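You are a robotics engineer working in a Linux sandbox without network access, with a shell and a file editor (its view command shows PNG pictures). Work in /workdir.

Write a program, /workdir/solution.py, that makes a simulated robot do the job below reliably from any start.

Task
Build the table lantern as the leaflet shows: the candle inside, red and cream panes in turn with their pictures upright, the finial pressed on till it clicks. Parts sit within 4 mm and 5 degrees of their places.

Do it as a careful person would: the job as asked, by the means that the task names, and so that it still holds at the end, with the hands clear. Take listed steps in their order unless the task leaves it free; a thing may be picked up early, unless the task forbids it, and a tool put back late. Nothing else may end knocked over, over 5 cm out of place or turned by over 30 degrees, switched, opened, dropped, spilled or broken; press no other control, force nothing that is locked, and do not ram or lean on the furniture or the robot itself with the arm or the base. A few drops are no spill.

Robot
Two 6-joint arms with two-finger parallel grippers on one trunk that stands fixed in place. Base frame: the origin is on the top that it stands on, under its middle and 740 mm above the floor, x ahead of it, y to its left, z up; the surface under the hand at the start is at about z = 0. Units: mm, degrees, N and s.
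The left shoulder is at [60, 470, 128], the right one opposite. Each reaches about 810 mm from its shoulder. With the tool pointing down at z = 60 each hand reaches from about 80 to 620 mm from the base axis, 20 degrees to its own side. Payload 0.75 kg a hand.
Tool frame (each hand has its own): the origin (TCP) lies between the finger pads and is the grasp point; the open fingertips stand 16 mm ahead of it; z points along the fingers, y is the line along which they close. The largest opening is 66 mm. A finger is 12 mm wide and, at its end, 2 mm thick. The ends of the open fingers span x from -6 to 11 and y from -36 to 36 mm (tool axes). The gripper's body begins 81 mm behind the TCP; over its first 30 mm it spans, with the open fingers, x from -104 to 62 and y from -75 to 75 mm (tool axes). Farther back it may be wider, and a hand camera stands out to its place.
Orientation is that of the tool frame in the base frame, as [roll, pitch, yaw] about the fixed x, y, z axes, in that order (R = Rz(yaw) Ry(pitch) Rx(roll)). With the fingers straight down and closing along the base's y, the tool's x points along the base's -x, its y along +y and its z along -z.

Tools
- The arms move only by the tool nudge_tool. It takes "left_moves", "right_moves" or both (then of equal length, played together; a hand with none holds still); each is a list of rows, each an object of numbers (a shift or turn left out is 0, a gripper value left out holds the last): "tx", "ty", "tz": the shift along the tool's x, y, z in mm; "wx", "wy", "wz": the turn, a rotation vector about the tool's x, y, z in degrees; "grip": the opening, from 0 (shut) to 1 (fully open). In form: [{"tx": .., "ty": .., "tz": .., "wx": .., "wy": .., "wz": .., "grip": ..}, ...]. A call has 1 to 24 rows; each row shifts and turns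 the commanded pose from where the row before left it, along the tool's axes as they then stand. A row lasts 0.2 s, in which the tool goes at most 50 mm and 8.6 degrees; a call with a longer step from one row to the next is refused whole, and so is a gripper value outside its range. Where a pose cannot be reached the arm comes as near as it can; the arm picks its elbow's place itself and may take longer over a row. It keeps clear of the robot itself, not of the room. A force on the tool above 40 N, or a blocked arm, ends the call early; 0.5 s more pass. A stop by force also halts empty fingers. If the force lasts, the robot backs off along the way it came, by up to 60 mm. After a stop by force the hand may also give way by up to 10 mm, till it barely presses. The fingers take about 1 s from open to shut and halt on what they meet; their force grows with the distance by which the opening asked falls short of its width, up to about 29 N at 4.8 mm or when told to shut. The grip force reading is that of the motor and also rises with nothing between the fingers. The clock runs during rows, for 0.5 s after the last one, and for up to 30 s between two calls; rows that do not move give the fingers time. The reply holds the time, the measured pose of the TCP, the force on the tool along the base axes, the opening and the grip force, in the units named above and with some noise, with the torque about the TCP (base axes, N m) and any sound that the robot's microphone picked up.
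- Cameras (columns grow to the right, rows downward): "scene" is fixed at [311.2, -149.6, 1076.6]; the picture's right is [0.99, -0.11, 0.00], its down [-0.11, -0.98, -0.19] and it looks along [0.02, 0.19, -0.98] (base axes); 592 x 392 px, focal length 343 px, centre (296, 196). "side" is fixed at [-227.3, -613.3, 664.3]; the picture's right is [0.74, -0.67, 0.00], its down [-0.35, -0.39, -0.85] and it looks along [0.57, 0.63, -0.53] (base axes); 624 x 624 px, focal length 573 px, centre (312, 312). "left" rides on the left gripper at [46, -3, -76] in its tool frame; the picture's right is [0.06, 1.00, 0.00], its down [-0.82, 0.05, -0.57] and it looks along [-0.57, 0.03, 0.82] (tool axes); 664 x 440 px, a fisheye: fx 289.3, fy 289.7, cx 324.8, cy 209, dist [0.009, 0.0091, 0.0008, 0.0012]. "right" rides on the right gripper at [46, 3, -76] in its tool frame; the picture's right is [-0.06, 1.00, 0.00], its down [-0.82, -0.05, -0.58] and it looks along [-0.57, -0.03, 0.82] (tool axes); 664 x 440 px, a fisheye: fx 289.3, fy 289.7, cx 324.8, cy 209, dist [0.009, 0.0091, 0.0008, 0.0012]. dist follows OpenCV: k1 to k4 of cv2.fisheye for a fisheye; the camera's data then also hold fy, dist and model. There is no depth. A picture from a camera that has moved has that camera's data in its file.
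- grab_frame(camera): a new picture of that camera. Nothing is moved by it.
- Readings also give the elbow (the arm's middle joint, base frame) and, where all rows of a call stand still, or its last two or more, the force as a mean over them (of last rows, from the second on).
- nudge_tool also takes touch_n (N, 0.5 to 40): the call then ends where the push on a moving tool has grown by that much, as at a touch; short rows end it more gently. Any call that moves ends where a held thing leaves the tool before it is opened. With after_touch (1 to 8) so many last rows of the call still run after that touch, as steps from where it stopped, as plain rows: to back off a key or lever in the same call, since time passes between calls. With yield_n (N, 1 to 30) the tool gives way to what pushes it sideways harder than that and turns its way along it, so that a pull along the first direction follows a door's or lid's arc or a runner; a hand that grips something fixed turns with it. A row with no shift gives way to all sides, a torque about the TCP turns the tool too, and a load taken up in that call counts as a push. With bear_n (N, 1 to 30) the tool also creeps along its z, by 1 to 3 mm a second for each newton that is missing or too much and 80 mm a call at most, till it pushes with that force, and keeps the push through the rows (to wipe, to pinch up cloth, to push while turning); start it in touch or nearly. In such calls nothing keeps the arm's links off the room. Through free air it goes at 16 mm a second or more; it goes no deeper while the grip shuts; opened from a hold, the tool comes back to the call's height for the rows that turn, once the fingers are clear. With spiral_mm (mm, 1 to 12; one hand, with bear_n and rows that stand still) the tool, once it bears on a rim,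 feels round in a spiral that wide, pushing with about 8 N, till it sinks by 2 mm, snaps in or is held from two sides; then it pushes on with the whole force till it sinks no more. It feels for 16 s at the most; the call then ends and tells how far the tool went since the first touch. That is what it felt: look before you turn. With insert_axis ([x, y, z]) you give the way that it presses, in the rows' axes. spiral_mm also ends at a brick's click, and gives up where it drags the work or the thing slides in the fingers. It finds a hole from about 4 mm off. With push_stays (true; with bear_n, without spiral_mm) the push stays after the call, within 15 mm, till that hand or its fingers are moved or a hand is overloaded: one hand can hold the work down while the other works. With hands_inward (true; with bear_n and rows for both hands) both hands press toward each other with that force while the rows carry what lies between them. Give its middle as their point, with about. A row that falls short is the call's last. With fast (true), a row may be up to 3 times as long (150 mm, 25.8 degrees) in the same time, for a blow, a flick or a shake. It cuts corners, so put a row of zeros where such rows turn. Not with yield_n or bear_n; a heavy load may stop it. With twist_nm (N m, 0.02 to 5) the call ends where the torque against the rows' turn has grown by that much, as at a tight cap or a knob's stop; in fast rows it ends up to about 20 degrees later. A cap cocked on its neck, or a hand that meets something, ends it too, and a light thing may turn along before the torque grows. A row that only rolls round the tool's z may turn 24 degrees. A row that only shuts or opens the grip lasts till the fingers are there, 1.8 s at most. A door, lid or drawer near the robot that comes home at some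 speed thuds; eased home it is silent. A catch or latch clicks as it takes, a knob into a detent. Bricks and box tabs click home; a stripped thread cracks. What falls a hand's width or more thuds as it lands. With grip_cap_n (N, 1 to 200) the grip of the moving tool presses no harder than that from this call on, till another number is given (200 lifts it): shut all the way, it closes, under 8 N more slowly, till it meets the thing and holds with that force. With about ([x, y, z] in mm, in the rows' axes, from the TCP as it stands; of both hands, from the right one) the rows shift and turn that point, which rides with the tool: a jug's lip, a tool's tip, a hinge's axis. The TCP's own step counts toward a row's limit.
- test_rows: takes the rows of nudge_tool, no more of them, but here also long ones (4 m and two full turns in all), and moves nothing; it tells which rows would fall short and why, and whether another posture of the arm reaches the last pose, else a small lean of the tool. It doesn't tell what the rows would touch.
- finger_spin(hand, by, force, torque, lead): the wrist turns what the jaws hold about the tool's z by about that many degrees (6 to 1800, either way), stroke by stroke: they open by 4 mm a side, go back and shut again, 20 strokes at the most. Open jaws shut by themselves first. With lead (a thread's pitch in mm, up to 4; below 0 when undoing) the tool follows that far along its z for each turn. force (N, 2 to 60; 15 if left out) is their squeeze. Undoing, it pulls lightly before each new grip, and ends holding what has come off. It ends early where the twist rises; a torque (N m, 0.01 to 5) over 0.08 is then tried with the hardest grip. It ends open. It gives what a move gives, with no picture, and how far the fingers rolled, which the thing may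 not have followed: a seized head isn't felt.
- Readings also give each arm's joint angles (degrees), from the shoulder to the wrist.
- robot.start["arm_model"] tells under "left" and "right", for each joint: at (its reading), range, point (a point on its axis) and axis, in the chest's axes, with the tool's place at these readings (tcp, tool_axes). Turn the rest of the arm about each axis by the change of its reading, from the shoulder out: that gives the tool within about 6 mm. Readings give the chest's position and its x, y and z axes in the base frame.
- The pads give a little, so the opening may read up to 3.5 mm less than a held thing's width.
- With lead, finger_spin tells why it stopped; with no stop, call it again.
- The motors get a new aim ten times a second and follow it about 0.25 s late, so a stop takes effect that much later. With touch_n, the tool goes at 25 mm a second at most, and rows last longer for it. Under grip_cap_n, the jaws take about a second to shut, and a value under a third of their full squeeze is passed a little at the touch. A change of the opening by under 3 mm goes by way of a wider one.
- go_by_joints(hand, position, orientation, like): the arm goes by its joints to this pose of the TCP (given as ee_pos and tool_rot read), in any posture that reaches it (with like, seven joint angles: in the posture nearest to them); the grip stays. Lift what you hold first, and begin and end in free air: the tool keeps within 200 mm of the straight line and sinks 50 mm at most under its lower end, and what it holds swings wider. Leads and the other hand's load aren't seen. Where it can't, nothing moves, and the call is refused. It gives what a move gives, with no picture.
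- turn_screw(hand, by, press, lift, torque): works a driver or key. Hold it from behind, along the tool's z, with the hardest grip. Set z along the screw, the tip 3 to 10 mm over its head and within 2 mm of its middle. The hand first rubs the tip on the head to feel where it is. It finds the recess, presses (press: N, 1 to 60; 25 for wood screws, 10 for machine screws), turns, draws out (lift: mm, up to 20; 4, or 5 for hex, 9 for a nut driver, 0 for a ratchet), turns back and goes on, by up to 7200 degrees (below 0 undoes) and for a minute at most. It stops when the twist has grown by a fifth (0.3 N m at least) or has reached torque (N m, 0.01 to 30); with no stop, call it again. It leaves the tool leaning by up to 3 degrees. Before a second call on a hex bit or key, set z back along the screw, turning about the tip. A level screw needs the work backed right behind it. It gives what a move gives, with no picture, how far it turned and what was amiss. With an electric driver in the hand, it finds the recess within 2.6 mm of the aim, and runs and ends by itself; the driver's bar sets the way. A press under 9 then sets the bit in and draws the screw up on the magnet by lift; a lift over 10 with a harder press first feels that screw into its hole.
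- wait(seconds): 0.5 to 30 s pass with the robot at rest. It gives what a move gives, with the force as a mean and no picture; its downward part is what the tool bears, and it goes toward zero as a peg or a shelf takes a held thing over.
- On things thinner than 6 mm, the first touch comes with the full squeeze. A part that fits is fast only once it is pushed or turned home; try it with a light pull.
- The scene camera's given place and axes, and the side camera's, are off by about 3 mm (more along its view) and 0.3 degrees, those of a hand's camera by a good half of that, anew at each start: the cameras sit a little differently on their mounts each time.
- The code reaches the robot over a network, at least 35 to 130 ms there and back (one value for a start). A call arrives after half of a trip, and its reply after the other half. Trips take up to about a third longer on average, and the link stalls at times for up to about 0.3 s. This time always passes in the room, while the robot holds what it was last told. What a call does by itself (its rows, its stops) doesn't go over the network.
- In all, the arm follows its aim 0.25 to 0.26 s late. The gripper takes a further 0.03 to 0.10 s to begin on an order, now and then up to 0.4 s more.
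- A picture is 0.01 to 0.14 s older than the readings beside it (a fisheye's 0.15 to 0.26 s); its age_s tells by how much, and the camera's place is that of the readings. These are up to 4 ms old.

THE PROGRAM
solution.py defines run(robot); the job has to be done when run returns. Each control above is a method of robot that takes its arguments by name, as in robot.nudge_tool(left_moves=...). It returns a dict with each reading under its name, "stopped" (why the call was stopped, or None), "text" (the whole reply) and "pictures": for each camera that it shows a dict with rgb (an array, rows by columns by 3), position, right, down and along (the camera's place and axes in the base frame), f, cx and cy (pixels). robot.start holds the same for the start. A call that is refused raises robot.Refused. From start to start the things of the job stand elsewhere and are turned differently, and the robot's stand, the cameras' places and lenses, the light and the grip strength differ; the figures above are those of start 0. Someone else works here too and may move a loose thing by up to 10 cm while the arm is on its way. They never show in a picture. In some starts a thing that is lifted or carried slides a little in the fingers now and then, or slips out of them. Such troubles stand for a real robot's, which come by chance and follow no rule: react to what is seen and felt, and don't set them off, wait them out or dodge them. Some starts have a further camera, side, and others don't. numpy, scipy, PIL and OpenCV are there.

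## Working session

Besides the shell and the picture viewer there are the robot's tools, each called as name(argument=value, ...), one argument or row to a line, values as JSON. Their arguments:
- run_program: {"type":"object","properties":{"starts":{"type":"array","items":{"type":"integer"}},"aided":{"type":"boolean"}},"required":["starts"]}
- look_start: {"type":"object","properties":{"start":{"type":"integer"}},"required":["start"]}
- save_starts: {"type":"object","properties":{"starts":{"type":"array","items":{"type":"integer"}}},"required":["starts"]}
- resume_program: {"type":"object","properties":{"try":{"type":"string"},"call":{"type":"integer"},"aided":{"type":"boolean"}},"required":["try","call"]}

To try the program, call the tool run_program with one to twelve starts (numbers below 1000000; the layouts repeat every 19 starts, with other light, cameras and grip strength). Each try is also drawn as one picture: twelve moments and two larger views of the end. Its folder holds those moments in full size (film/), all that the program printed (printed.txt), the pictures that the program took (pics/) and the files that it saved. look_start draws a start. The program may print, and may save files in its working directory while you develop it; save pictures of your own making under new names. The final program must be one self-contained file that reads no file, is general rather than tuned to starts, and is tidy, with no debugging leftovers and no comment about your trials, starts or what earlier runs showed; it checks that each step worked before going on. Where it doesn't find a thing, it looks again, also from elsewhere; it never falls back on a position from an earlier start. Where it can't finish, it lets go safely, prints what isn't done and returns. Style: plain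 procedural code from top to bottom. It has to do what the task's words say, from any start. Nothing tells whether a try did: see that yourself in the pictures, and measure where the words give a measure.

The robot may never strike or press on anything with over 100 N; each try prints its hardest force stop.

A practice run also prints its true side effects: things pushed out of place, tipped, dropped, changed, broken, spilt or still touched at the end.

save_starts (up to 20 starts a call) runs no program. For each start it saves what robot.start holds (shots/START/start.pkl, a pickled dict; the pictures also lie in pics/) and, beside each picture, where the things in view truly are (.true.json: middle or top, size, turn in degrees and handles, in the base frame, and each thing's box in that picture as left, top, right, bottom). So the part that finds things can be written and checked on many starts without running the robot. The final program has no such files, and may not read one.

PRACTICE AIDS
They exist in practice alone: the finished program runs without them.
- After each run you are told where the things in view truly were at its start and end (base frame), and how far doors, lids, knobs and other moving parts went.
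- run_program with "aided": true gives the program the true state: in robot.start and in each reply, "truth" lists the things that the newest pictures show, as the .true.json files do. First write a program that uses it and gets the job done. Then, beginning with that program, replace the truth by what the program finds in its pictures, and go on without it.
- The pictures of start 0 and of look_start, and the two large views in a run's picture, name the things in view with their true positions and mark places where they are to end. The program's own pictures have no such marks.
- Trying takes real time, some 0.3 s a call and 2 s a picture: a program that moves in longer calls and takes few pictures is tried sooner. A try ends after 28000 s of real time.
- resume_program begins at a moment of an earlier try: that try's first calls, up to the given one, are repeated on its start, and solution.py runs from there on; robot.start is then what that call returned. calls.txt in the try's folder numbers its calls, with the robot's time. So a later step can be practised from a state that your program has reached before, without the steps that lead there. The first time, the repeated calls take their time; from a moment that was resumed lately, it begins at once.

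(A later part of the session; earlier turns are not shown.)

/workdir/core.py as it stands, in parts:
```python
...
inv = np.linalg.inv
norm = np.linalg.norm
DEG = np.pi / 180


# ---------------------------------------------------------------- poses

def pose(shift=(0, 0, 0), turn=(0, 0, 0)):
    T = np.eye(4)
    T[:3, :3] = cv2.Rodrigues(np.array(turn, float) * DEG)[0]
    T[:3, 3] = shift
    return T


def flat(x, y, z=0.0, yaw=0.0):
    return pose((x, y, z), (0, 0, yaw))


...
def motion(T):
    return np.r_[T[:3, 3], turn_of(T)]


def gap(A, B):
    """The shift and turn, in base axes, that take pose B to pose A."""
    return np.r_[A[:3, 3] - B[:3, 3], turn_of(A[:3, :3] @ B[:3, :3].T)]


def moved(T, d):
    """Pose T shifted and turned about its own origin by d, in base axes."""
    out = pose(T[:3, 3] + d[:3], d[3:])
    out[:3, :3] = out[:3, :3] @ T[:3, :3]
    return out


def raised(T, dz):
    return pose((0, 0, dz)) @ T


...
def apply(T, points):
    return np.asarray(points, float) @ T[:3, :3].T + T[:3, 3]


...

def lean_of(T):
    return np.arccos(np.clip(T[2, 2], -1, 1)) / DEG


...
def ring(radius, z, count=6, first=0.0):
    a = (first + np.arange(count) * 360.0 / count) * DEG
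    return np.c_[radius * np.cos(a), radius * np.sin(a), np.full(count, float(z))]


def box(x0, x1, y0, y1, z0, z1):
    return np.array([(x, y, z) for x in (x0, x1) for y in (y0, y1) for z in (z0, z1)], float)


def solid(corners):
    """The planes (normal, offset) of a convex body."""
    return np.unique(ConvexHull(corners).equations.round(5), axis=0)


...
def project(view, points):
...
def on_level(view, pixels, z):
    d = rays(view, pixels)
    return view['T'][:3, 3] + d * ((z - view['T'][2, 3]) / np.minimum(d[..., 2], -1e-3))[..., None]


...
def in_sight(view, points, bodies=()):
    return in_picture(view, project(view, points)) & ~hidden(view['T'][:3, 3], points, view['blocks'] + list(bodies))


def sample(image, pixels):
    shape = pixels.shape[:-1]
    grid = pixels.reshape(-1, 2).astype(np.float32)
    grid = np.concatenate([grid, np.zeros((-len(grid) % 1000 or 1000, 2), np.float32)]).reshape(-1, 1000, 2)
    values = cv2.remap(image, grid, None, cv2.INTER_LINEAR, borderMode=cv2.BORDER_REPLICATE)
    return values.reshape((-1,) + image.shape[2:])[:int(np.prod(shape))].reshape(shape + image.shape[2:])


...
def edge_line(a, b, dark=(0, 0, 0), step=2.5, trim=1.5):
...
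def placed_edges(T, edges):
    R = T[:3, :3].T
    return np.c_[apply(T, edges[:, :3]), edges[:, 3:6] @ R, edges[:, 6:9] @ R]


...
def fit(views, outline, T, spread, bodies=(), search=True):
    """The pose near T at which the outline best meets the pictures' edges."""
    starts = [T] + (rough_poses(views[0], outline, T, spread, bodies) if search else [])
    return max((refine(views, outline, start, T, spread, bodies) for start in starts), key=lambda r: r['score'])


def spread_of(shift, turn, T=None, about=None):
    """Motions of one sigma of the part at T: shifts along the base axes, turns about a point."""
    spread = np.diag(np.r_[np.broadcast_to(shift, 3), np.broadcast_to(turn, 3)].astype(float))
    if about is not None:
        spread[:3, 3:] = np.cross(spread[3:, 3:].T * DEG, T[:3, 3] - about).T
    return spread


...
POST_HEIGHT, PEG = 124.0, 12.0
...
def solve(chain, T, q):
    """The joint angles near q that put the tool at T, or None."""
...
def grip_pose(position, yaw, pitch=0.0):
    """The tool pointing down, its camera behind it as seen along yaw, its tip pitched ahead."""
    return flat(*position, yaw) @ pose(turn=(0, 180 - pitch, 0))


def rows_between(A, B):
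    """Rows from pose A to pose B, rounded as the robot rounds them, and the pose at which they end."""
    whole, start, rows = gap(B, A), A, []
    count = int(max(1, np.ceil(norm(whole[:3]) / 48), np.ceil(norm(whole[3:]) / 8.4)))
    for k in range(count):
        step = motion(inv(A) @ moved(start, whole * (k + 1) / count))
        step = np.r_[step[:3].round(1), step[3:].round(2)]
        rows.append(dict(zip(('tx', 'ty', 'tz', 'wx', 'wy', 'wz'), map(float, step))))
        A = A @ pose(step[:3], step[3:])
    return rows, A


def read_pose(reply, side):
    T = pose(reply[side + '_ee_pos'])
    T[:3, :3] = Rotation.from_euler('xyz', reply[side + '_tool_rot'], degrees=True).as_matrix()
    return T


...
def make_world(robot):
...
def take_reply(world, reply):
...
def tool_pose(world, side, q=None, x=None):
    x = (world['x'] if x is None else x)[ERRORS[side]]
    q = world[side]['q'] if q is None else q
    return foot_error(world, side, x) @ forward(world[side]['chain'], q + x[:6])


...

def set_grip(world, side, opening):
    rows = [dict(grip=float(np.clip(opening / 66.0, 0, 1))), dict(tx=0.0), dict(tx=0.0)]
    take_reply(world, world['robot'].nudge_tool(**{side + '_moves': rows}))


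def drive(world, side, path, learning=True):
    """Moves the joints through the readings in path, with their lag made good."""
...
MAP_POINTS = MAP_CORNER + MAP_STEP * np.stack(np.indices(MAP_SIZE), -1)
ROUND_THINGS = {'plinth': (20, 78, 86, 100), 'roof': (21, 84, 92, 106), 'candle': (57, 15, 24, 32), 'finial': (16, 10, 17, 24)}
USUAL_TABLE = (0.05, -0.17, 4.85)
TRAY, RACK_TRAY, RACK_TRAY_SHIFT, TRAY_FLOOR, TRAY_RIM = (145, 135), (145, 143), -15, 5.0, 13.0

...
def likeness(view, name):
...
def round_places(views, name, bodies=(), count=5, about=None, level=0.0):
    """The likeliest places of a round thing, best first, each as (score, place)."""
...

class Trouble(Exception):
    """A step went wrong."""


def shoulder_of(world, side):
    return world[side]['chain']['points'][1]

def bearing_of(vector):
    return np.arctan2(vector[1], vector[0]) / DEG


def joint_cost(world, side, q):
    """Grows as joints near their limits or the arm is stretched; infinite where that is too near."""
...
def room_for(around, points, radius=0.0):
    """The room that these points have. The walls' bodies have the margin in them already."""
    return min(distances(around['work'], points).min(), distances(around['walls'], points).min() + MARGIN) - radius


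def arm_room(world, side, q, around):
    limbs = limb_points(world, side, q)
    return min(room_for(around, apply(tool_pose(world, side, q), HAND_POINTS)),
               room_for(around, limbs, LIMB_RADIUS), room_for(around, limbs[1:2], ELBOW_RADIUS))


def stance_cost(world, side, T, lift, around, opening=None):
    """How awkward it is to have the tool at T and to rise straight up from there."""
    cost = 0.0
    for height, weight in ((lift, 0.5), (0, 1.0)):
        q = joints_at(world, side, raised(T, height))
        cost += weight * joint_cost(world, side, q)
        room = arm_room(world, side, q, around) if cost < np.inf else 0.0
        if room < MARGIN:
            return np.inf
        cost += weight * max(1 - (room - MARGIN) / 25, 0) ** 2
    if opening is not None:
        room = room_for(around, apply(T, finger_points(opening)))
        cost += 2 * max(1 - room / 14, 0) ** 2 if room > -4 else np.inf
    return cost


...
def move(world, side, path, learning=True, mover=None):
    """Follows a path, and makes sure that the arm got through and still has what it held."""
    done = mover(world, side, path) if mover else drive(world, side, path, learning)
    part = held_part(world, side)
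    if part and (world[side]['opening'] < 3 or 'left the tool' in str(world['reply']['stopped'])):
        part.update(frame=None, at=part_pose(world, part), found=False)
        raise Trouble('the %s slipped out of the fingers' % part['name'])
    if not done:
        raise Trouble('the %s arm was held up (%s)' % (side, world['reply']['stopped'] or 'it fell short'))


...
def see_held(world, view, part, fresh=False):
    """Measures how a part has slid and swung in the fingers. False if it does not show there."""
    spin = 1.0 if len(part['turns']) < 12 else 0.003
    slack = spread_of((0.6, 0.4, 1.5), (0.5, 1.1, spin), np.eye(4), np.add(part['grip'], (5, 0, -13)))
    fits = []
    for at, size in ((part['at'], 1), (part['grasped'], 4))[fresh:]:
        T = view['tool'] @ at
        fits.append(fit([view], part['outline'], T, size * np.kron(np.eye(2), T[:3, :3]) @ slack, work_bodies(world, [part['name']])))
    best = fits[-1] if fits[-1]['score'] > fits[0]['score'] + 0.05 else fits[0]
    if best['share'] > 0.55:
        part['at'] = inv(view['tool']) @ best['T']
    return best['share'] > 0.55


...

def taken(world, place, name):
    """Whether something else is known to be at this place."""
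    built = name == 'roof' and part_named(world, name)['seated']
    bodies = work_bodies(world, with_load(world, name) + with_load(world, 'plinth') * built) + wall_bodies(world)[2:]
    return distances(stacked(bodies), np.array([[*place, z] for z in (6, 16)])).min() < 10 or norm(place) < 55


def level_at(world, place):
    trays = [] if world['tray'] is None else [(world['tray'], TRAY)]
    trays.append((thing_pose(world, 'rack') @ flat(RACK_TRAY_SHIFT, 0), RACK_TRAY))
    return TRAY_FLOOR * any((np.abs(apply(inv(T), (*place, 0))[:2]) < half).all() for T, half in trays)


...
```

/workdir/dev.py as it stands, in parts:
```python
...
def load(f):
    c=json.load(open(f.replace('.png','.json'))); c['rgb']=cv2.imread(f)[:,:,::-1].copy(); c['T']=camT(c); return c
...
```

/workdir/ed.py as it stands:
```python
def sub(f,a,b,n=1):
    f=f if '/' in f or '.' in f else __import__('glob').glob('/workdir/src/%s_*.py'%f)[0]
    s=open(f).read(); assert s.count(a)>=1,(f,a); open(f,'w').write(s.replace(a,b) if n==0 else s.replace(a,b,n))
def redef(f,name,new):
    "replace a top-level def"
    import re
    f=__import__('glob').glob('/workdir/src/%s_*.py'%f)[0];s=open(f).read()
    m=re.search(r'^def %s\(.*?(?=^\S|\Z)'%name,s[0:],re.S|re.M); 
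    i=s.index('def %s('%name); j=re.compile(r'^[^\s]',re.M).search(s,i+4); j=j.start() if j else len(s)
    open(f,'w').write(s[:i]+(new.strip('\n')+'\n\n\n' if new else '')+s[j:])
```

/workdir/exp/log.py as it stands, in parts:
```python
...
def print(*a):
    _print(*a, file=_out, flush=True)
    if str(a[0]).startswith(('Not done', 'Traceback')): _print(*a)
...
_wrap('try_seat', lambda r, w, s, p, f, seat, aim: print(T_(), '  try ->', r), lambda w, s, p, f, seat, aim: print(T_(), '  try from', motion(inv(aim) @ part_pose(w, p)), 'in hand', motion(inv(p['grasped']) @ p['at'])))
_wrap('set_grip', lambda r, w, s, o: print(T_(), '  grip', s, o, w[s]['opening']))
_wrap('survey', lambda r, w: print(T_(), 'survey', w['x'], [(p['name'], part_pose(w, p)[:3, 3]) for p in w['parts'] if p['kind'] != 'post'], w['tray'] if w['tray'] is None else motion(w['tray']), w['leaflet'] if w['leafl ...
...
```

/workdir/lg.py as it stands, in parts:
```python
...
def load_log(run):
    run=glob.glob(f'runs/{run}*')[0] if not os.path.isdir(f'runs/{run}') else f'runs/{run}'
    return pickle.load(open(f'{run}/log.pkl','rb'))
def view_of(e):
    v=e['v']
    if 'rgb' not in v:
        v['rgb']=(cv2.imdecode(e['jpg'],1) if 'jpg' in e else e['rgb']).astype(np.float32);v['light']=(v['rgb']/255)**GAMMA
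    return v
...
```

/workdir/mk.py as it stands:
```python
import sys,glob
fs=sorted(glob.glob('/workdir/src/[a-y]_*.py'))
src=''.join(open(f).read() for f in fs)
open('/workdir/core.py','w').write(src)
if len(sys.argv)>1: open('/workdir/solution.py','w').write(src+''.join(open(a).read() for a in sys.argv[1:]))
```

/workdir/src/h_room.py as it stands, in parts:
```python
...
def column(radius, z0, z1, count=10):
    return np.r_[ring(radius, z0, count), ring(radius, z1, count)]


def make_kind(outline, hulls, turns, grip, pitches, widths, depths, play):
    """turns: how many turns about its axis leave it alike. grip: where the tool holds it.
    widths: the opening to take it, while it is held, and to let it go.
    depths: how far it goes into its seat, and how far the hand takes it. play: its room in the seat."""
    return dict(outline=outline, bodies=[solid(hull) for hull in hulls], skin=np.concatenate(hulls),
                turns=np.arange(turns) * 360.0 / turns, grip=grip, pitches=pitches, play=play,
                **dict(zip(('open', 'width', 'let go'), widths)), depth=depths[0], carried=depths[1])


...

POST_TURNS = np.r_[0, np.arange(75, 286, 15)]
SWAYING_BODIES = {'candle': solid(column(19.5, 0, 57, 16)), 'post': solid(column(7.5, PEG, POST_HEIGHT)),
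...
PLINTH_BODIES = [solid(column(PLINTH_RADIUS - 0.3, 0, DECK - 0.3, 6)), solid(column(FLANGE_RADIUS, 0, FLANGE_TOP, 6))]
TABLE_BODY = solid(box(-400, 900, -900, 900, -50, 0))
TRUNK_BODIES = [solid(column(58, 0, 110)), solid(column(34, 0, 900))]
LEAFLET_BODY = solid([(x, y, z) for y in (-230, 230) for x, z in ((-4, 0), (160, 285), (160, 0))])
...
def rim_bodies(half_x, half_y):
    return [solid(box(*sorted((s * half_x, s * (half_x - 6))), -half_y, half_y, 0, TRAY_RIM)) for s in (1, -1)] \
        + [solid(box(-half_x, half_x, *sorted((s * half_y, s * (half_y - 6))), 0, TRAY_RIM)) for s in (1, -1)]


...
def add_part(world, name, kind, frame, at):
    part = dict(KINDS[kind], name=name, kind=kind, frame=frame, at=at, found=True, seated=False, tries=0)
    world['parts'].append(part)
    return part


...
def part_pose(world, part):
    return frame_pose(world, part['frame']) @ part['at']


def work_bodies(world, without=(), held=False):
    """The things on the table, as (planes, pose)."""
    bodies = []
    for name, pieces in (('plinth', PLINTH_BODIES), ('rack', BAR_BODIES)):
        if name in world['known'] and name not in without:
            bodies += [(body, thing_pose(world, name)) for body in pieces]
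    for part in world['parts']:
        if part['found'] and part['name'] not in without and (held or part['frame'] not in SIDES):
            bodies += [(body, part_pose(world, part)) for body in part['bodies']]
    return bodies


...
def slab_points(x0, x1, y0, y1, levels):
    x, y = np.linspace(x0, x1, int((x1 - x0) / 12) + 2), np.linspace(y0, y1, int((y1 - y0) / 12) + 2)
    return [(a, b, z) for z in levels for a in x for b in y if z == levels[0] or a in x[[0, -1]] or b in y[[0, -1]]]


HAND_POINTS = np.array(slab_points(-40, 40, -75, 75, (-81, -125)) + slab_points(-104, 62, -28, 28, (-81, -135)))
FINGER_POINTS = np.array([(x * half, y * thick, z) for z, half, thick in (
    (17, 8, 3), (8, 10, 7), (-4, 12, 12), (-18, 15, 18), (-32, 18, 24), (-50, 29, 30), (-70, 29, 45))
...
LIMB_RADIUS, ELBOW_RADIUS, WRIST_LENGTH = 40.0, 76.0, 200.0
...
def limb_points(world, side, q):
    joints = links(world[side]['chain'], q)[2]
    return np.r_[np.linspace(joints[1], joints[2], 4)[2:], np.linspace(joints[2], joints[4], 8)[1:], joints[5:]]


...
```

View /workdir/v/a.png

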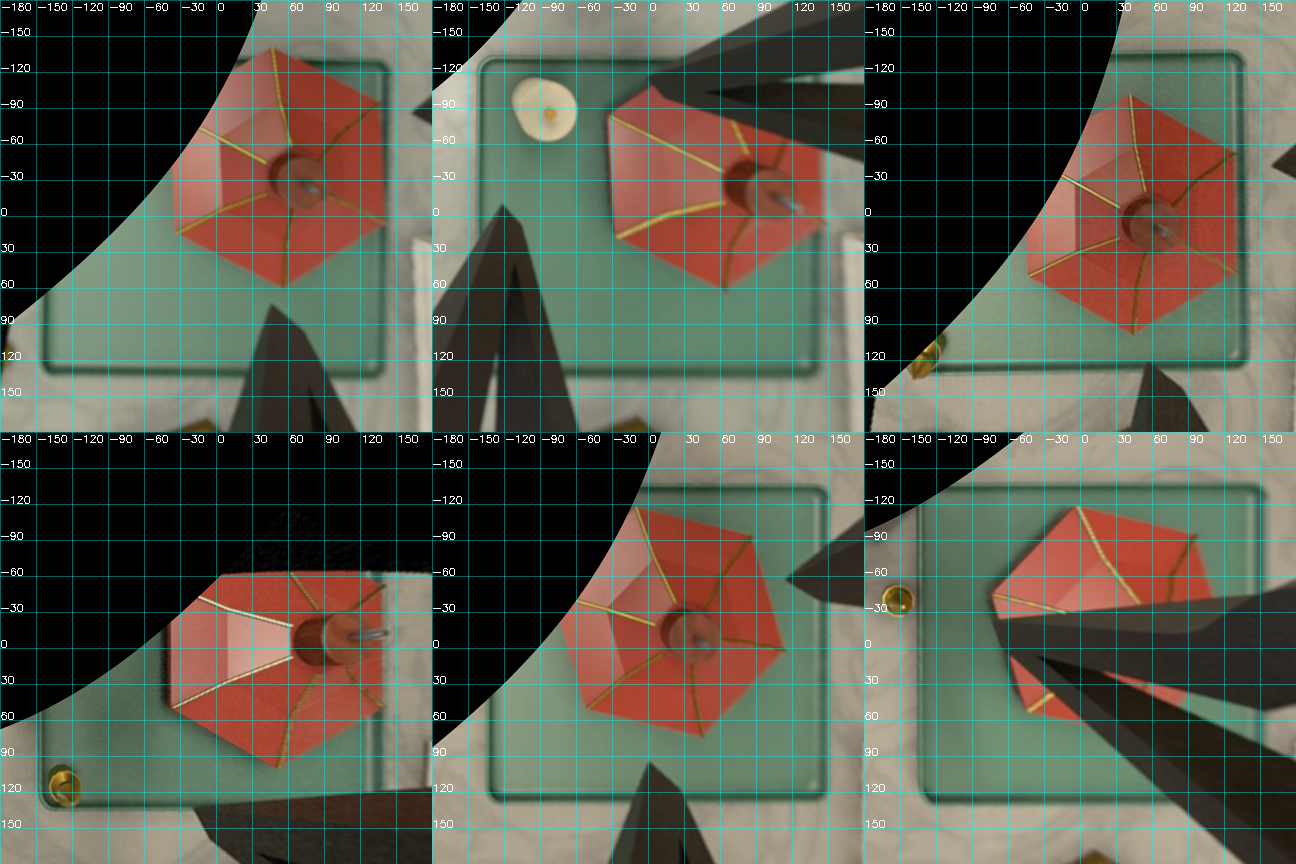

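```bash
cd /workdir; mkdir -p bak; cp -r src bak/src_020; cat > e4.py <<'EOF'
from ed import *
# ---- e: rows
redef('e','rows_between','''
def rows_between(A, B):
    """Rows from pose A to pose B, rounded as the robot rounds them, each with the pose at which it ends."""
    whole, start, rows = gap(B, A), A, []
    count = int(max(1, np.ceil(norm(whole[:3]) / 48), np.ceil(norm(whole[3:]) / 8.4)))
    for k in range(count):
        step = motion(inv(A) @ moved(start, whole * (k + 1) / count))
        step = np.r_[step[:3].round(1), step[3:].round(2)]
        A = A @ pose(step[:3], step[3:])
        rows.append((dict(zip(('tx', 'ty', 'tz', 'wx', 'wy', 'wz'), map(float, step))), A))
    return rows
''')
# ---- f: sending
sub('i','''class Trouble(Exception):
    """A step went wrong."""


''','')
sub('a','''DEG = np.pi / 180

''','''DEG = np.pi / 180


class Trouble(Exception):
    """A step went wrong."""

''')
redef('f','send','''
def nudge(world, side, rows, aim):
    """Plays rows that end at the aim. False if the robot stopped early."""
    try:
        reply = world['robot'].nudge_tool(**{side + '_moves': list(rows)})
    except world['robot'].Refused as why:
        raise Trouble('a move of the %s arm was refused (%s)' % (side, why))
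    take_reply(world, reply)
    world[side]['aim'] = read_pose(reply, side) if reply['stopped'] else aim
    return not reply['stopped']


def send(world, side, aims):
    """Plays the aims (poses in the terms of the readings). False if the robot stopped early."""
    rows = []
    for aim in aims:
        rows += rows_between(rows[-1][1] if rows else world[side]['aim'], aim)
    for k in range(0, len(rows), 24):
        some, ends = zip(*rows[k:k + 24])
        if not nudge(world, side, some, ends[-1]):
            return False
    return True
''')
redef('f','set_grip','''
def set_grip(world, side, opening):
    rows = [dict(grip=float(np.clip(opening / 66.0, 0, 1))), dict(tx=0.0), dict(tx=0.0)]
    if not nudge(world, side, rows, world[side]['aim']) and opening > 0:
        nudge(world, side, rows, world[side]['aim'])
''')
# ---- g: tray size
sub('g','(145, 135), (145, 143), -15','(142, 132), (143, 141), -15')
# ---- h: holds
s=open('src/h_room.py').read()
i,j=s.index('def make_kind'),s.index('POST_TURNS =')
s=s[:i]+'''PAD = np.array([2.5, 0, 10])


def make_holds(grip, pitches, widths, cost=0.0):
    """Ways to hold a part from its top, with the TCP at grip, the better ones first.
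    widths: the opening to take it, while it is held, and to let it go."""
    return [dict(zip(('open', 'width', 'let go'), widths), grasp=grip_pose(grip, 0, pitch), tilt=0, cost=cost + 0.25 * rank)
            for rank, pitch in enumerate(pitches)]


def side_holds(height, angles, widths, cost):
    """Ways to hold a part that lies on its side. angles: the tool's pitch to the part's axis, and the
    part's tilt when it is set down; from a small tilt it falls onto its foot."""
    return [dict(hold, grasp=hold['grasp'] @ pose(-PAD), tilt=tilt) for pitch, tilt in angles
            for hold in make_holds((0, 0, height), [pitch], widths, cost)]


def make_kind(outline, hulls, turns, holds, depths, play, spare=()):
    """turns: how many turns about its axis leave it alike. spare: more holds, only for setting it aside.
    depths: how far it goes into its seat, and how far the hand takes it. play: its room in the seat."""
    return dict(outline=outline, bodies=[solid(hull) for hull in hulls], skin=np.concatenate(hulls),
                turns=np.arange(turns) * 360.0 / turns, holds=holds, spare=list(spare), hold=holds[0],
                depth=depths[0], carried=depths[1], play=play)


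LYING_DOWN = [(pitch, np.sign(pitch) * 90) for pitch in (90, -90, 110, -115, 70, -65)]
CANDLE_WIDTHS, FINIAL_WIDTHS = (62, 36.3, 50), (38, 24.4, 36)
KINDS = {
    'candle': make_kind(candle_outline, [column(18.8, 0, 57), column(3, 57, 74, 5)], 24,
                        make_holds((0, 0, 48), (10, 20, 30), CANDLE_WIDTHS), (16.0, 15.0), 1.3,
                        side_holds(38, [(65, 10), (-60, -14), (55, 5), (-50, -8), (70, 14)], CANDLE_WIDTHS, 0.5)
                        + side_holds(30, LYING_DOWN, CANDLE_WIDTHS, 4.0)),
    'pane': make_kind(pane_outline, [np.concatenate([box(-2.2, 2.2, -y, y, 0.2, 112.7) for y in (8, 24.45)])], 2,
                      make_holds((0, 0, 112), (20, 25, 15, 30), (62, 48.4, 55)), (16.0, 11.5), 0.9),
    'post': make_kind(post_outline, [column(6.2, PEG, POST_HEIGHT - PEG), column(3, 0, POST_HEIGHT, 5)], 24,
                      make_holds((-2, 0, 124.5), (20, 28), (30, 11.7, 22)), (12.0, 7.5), 2.2),
    'roof': make_kind(roof_outline, [np.concatenate([ring(r, 0, 18) for r in (25, 50, 71)] + [column(82, 0, 14, 6)]),
                                     np.r_[column(95, 14, 17, 6), ring(82, 14, 6, 30), ring(24, 39)], column(16.5, 39, 57.7)], 6,
                      make_holds((0, 0, 62), (10, 20), (60, 33.3, 50)), (12.0, 12.0), 2.5),
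    'finial': make_kind(finial_outline, [column(12.5, 0, 15), column(7, 15, 36, 6)], 24,
                        make_holds((0, 0, 21), (10, 20, 0, 30), FINIAL_WIDTHS), (13.0, 13.0), 1.2,
                        make_holds((0, 0, 36), (10, 20, 0), (32, 16.6, 32), 0.8)
                        + side_holds(9, [(65, 22), (-60, -27), (55, 14), (-50, -18), (70, 27)], FINIAL_WIDTHS, 0.5)
                        + side_holds(8, LYING_DOWN, FINIAL_WIDTHS, 4.0))}

'''+s[j:]
open('src/h_room.py','w').write(s)
sub('h',"found=True, seated=False, tries=0)","found=True, seated=False, tries=0, misses=0, spot=None)")
sub('h',"TABLE_BODY = solid(box(-400, 900, -900, 900, -50, 0))\n","")
sub('h',"s * (half_x - 6)","s * (half_x - 5)");sub('h',"s * (half_y - 6)","s * (half_y - 5)")
sub('h',"slab_points(-104, 62, -28, 28, (-81, -135)))","slab_points(-104, 62, -28, 28, (-81, -135))\n                       + slab_points(50, 62, -22, 22, (-66,)))")
sub('h','''def work_bodies(''','''def resting(T):
    """Pose T of a round part without its turn about its own axis: upright, or tipped about its level y axis."""
    if lean_of(T) < 8:
        return flat(*T[:3, 3])
    return flat(*T[:3, 3], bearing_of(T[:3, 2])) @ pose(turn=(0, lean_of(T), 0))


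def tipped(part, tilt):
    """The part's pose when it is tipped about its y axis, with its lowest point at the height 0."""
    T = pose(turn=(0, tilt, 0))
    return raised(T, -apply(T, part['skin'])[:, 2].min()) if tilt else T


def work_bodies(''')
redef('i','bearing_of','')
sub('a','def lean_of(T):','''def bearing_of(vector):
    return np.arctan2(vector[1], vector[0]) / DEG


def lean_of(T):''')
# ---- i
redef('i','arm_room','''
def arm_room(world, side, q, around):
    limbs, hand = limb_points(world, side, q), apply(tool_pose(world, side, q), HAND_POINTS)
    return min(room_for(around, hand), hand[:, 2].min(),
               room_for(around, limbs, LIMB_RADIUS), room_for(around, limbs[1:2], ELBOW_RADIUS))
''')
sub('i',"cost += 2 * max(1 - room / 14, 0) ** 2 if room > -4 else np.inf","cost += 4 * max(1 - room / 12, 0) ** 2 if room > 2.5 else np.inf")
sub('i',"""        part.update(frame=None, at=part_pose(world, part), found=False)
""","""        part.update(frame=None, at=part_pose(world, part), found=False, spot=None)
        set_grip(world, side, part['hold']['open'])
""")
# ---- j
sub('j',"np.add(part['grip'], (5, 0, -13))","apply(inv(part['grasped']), PAD + (0, 0, 4))")
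sub('j','''def taken(world''','''TRAY_EDGE = np.concatenate([edge_line(np.multiply(a, TRAY + (0,)), np.multiply(b, TRAY + (0,)), np.add(a, b) / 2, 6, 16)
                            for a, b in zip(ring(2 ** 0.5, 0, 4, 45), ring(2 ** 0.5, 0, 4, 135))])


def see_tray(world, view):
    """Corrects the pose of the roof's tray from where its colour ends in a hand's picture."""
    if world['tray'] is None:
        return
    edge, eye, steps = placed_edges(world['tray'], TRAY_EDGE), view['T'][:3, 3], np.arange(-16, 16.1, 0.5)
    outward = edge[:, 6:9]
    edge[:, 2] = np.where(((eye - edge[:, :3]) * outward).sum(1) > 0, 2, TRAY_RIM - 1)
    points = edge[:, None, :3] + steps[:, None] * outward[:, None]
    green = sample(likeness(view, 'tray').astype(np.float32), project(view, points)) > 0.5
    seen = in_sight(view, points.reshape(-1, 3), work_bodies(world, held=True)).reshape(green.shape).all(1)
    offsets = steps[-1 - green[:, ::-1].argmax(1)]
    trust = (seen & (green.sum(1) > 6) & (offsets < 14)) * (100 / norm(eye - edge[:, :3], axis=1)) ** 4
    rates = np.c_[outward[:, :2], np.cross(edge[:, :3] - world['tray'][:3, 3], outward)[:, 2] * DEG]
    step = np.zeros(3)
    for cut in (20, 8, 4, 2):
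        weight = trust / (1 + ((offsets - rates @ step) / cut) ** 2) ** 2
        step = np.linalg.solve((rates.T * weight) @ rates + np.diag([0.03, 0.03, 0.5]), (rates.T * weight) @ offsets)
    world['tray'] = moved(world['tray'], np.r_[step[:2], 0, 0, 0, step[2]])


def middle_pixel(view, name, place):
    """The middle of the patch of a loose part's colour that shows at this place on its map."""
    z, far = ROUND_THINGS[name][0], 1.35 * ROUND_THINGS[name][3]
    like = likeness(view, name).astype(np.float32)
    for _ in range(3):
        points = np.insert(MAP_POINTS[norm(MAP_POINTS - place, axis=2) < far], 2, z, axis=1)
        weight = sample(like, project(view, points)) ** 2 * in_sight(view, points) + 1e-6
        place = weight @ points[:, :2] / weight.sum()
    return project(view, np.r_[place, z])


def see_loose(world, view, part, place):
    """The pose of the candle or the finial near a place, be it upright, lying or leaning. None if it is not there."""
    bodies = work_bodies(world, [part['name']], held=True)
    score, place = round_places([view], part['name'], bodies, 1, place)[0]
    if score < 0.15:
        return None
    level, pixel, fits = level_at(world, place), middle_pixel(view, part['name'], place), []
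    fits.append(fit([view], part['outline'], flat(*place, level), spread_of((5, 5, 2.5), (0.7, 0.7, 0.01)), bodies))
    for tilts in ((90,), (30, 60, 110)):
        if max(found['share'] for found in fits) < 0.72:
            for T in [flat(0, 0, level + 1.5, yaw) @ tipped(part, tilt) for tilt in tilts for yaw in range(0, 360, 30)]:
                middle = apply(T, (0, 0, 0.4 * part['skin'][:, 2].max()))
                T = pose(on_level(view, pixel, middle[2]) - middle) @ T
                spread = spread_of((4, 4, 2.5), 10, T, on_level(view, pixel, middle[2]))
                fits.append(fit([view], part['outline'], T, spread, bodies))
    best = max(fits, key=lambda found: found['score'])
    return resting(best['T']) if best['share'] > 0.55 and best['count'] > 40 else None


def taken(world''')
EOF
python3 e4.py && python3 mk.py exp/log.py && cat > t13.py <<'EOF'
from lg import *
import re
def world_of(run):
    L=load_log(run); txt=open(f'runs/{run}/log.txt').read()
    s=int(run.split('start')[1])%19
    class R: start=pickle.load(open(f'shots/{s}/start.pkl','rb'))
    w=make_world(R)
    m=re.search(r"\('finial', array\(.*?\)\)\] \[(.*?)\]",txt,re.S); t=np.array(m.group(1).split(),float); w['tray']=flat(t[0],t[1],0,t[5])
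    w['known']={'plinth','rack','roof'}
    add_part(w,'roof','roof','roof',np.eye(4))
    for n in('candle','finial'): add_part(w,n,n,None,np.eye(4))['found']=False
    return L,w
if __name__=='__main__':
  for run,idx in (('020_start190',(5,10,129,130)),('020_start193',(5,10,133,134)),('020_start198',(5,10,130,131)),('019_start15',(5,11,12,14))):
    L,w=world_of(run)
    for i in idx:
        v=view_of(L[i]); w['x']=L[i]['x']; see_tray(w,v)
        F=[v['T']@inv(f['cam'])@f['r']['T'] for f in L[i]['fits'] if f['name']=='finial']
        print(run,i,motion(w['tray'])[[0,1,5]],[np.abs(apply(inv(w['tray']),T[:3,3])[:2])-TRAY for T in F])
EOF
python3 t13.py
```

```text
020_start190 5 [ 310.66 -303.92   -3.65] []
020_start190 10 [ 306.46 -299.59   -3.48] [array([-19.97, -23.9 ])]
020_start190 129 [ 305.2  -299.7    -3.46] [array([-20.84, -24.01])]
020_start190 130 [ 305.04 -300.     -3.29] [array([-21.26, -23.59])]
020_start193 5 [ 282.86 -283.73   -0.65] []
020_start193 10 [ 285.9  -286.4    -0.28] [array([ 18.75, -97.15])]
020_start193 133 [ 287.51 -286.34   -0.23] [array([ 18.16, -98.91])]
020_start193 134 [ 289.28 -286.29   -0.44] [array([ 19.62, -98.31])]
020_start198 5 [ 282.38 -270.7    -0.27] []
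020_start198 10 [ 280.26 -278.16   -0.85] [array([  26.45, -112.1 ])]
020_start198 130 [ 278.2  -276.96   -0.04] [array([  25.29, -112.8 ])]
020_start198 131 [ 278.07 -280.54    0.08] [array([  25.26, -116.73])]
019_start15 5 [ 284.1  -230.28   -0.03] []
019_start15 11 [ 281.04 -234.17    0.19] []
019_start15 12 [ 280.59 -234.17    0.18] []
019_start15 14 [ 281.   -233.44    0.23] []
```

```bash
cd /workdir; ls; ls src bak; wc -l src/*; cat src/a_geom.py src/b_cam.py
```

```text
bak
cal.py
core.py
core_v018.py
dev.py
dg.sh
dv.py
e1.py
e2.py
e3.py
e4.py
ed.py
exp
f1.py
f2.py
f3.py
f4.py
f5.py
lay.py
lg.py
lib0.py
mk.py
mont.py
o1.txt
o2.txt
off.py
pics
runs
shots
solution.py
src
st1.py
st2.py
st3.py
st4.py
start0
t1.py
t10.py
t11.py
t12.py
t13.py
t2.py
t3.py
t4.py
t5.py
t6.py
t7.py
t8.py
t9.py
tune.py
v
bak:
src_020

src:
a_geom.py
b_cam.py
c_fit.py
d_parts.py
e_kin.py
f_arm.py
g_find.py
h_room.py
i_plan.py
j_look.py
k_job.py
  116 src/a_geom.py
   68 src/b_cam.py
  174 src/c_fit.py
  173 src/d_parts.py
   72 src/e_kin.py
  216 src/f_arm.py
  105 src/g_find.py
  187 src/h_room.py
  192 src/i_plan.py
  293 src/j_look.py
  427 src/k_job.py
 2023 total
"""Builds the table lantern: candle, red panes, cream panes, posts, roof, finial.

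Poses are 4 x 4 matrices in mm; small motions are 6-vectors of a shift (mm) and a
rotation vector (degrees). A part's own frame has its origin in the middle of its foot.
"""
import cv2
import numpy as np
from scipy import ndimage
from scipy.spatial import ConvexHull
from scipy.spatial.transform import Rotation

inv = np.linalg.inv
norm = np.linalg.norm
DEG = np.pi / 180


class Trouble(Exception):
    """A step went wrong."""


# ---------------------------------------------------------------- poses

def pose(shift=(0, 0, 0), turn=(0, 0, 0)):
    T = np.eye(4)
    T[:3, :3] = cv2.Rodrigues(np.array(turn, float) * DEG)[0]
    T[:3, 3] = shift
    return T


def flat(x, y, z=0.0, yaw=0.0):
    return pose((x, y, z), (0, 0, yaw))


def from_axes(axes, origin):
    u, _, v = np.linalg.svd(np.array(axes, float).T)
    T = pose(origin)
    T[:3, :3] = u @ v
    return T


def turn_of(R):
    return Rotation.from_matrix(R[:3, :3]).as_rotvec(degrees=True)


def motion(T):
    return np.r_[T[:3, 3], turn_of(T)]


def gap(A, B):
    """The shift and turn, in base axes, that take pose B to pose A."""
    return np.r_[A[:3, 3] - B[:3, 3], turn_of(A[:3, :3] @ B[:3, :3].T)]


def moved(T, d):
    """Pose T shifted and turned about its own origin by d, in base axes."""
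    out = pose(T[:3, 3] + d[:3], d[3:])
    out[:3, :3] = out[:3, :3] @ T[:3, :3]
    return out


def raised(T, dz):
    return pose((0, 0, dz)) @ T


def turned(T, yaw):
    return T @ flat(0, 0, 0, yaw)


def apply(T, points):
    return np.asarray(points, float) @ T[:3, :3].T + T[:3, 3]


def yaw_of(T):
    return np.arctan2(T[1, 0], T[0, 0]) / DEG


def bearing_of(vector):
    return np.arctan2(vector[1], vector[0]) / DEG


def lean_of(T):
    return np.arccos(np.clip(T[2, 2], -1, 1)) / DEG


def wrap(angle, period=360.0):
    return (angle + period / 2) % period - period / 2


def ring(radius, z, count=6, first=0.0):
    a = (first + np.arange(count) * 360.0 / count) * DEG
    return np.c_[radius * np.cos(a), radius * np.sin(a), np.full(count, float(z))]


def box(x0, x1, y0, y1, z0, z1):
    return np.array([(x, y, z) for x in (x0, x1) for y in (y0, y1) for z in (z0, z1)], float)


def solid(corners):
    """The planes (normal, offset) of a convex body."""
    return np.unique(ConvexHull(corners).equations.round(5), axis=0)


def hidden(eye, points, bodies):
    """Which points have one of the bodies, each (planes, pose), between them and the eye."""
    out = np.zeros(len(points), bool)
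    for planes, T in bodies:
        planes = planes @ inv(T)
        start = planes[:, :3] @ eye + planes[:, 3]
        rate = (points - eye) @ planes[:, :3].T
        t = -start / np.where(np.abs(rate) < 1e-9, 1e-9, rate)
        enter = np.where(rate < 0, t, 0).max(1)
        leave = np.where(rate >= 0, t, 1).min(1)
        out |= (enter < leave) & (enter < 1)
    return out


# ---------------------------------------------------------------- cameras

GAMMA = 2.2


def make_view(picture):
    """A picture with its lens and its camera's pose as given."""
    light = cv2.GaussianBlur((np.asarray(picture['rgb'], np.float32) / 255) ** GAMMA, (0, 0), 0.6)
    view = dict(T=from_axes([picture['right'], picture['down'], picture['along']], picture['position']),
                f=np.array([picture['f'], picture.get('fy', picture['f'])], float),
                centre=np.array([picture['cx'], picture['cy']], float),
                fisheye=picture.get('model') == 'fisheye', dist=np.array(picture.get('dist', [0.0] * 4), float),
                light=light, rgb=255 * light ** (1 / GAMMA), blocks=[])
    return view


def bent(view, angle):
    k, a2 = view['dist'], angle * angle
    return 1 + a2 * (k[0] + a2 * (k[1] + a2 * (k[2] + a2 * k[3])))


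def project(view, points):
    X = (points - view['T'][:3, 3]) @ view['T'][:3, :3]
    if view['fisheye']:
        r = np.hypot(X[..., 0], X[..., 1]) + 1e-9
        angle = np.arctan2(r, X[..., 2])
        scale = angle * bent(view, angle) / r
    else:
        scale = 1 / np.maximum(X[..., 2], 1e-3)
    return X[..., :2] * scale[..., None] * view['f'] + view['centre']


def rays(view, pixels):
    xy = (np.asarray(pixels, float) - view['centre']) / view['f']
    r = norm(xy, axis=-1) + 1e-9
    angle = r if view['fisheye'] else np.arctan(r)
    if view['fisheye']:
        for _ in range(6):
            angle = r / bent(view, angle)
    d = np.concatenate([xy * (np.sin(angle) / r)[..., None], np.cos(angle)[..., None]], -1)
    return d @ view['T'][:3, :3].T


def on_level(view, pixels, z):
    d = rays(view, pixels)
    return view['T'][:3, 3] + d * ((z - view['T'][2, 3]) / np.minimum(d[..., 2], -1e-3))[..., None]


def in_picture(view, pixels, margin=4):
    rows, columns = view['rgb'].shape[:2]
    inside = ((pixels > margin) & (pixels < (columns - 1 - margin, rows - 1 - margin))).all(-1)
    if view['fisheye']:
        inside &= norm(pixels - view['centre'], axis=-1) < 0.49 * columns - margin
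    return inside


def in_sight(view, points, bodies=()):
    return in_picture(view, project(view, points)) & ~hidden(view['T'][:3, 3], points, view['blocks'] + list(bodies))


def sample(image, pixels):
    shape = pixels.shape[:-1]
    grid = pixels.reshape(-1, 2).astype(np.float32)
    grid = np.concatenate([grid, np.zeros((-len(grid) % 1000 or 1000, 2), np.float32)]).reshape(-1, 1000, 2)
    values = cv2.remap(image, grid, None, cv2.INTER_LINEAR, borderMode=cv2.BORDER_REPLICATE)
    return values.reshape((-1,) + image.shape[2:])[:int(np.prod(shape))].reshape(shape + image.shape[2:])
```

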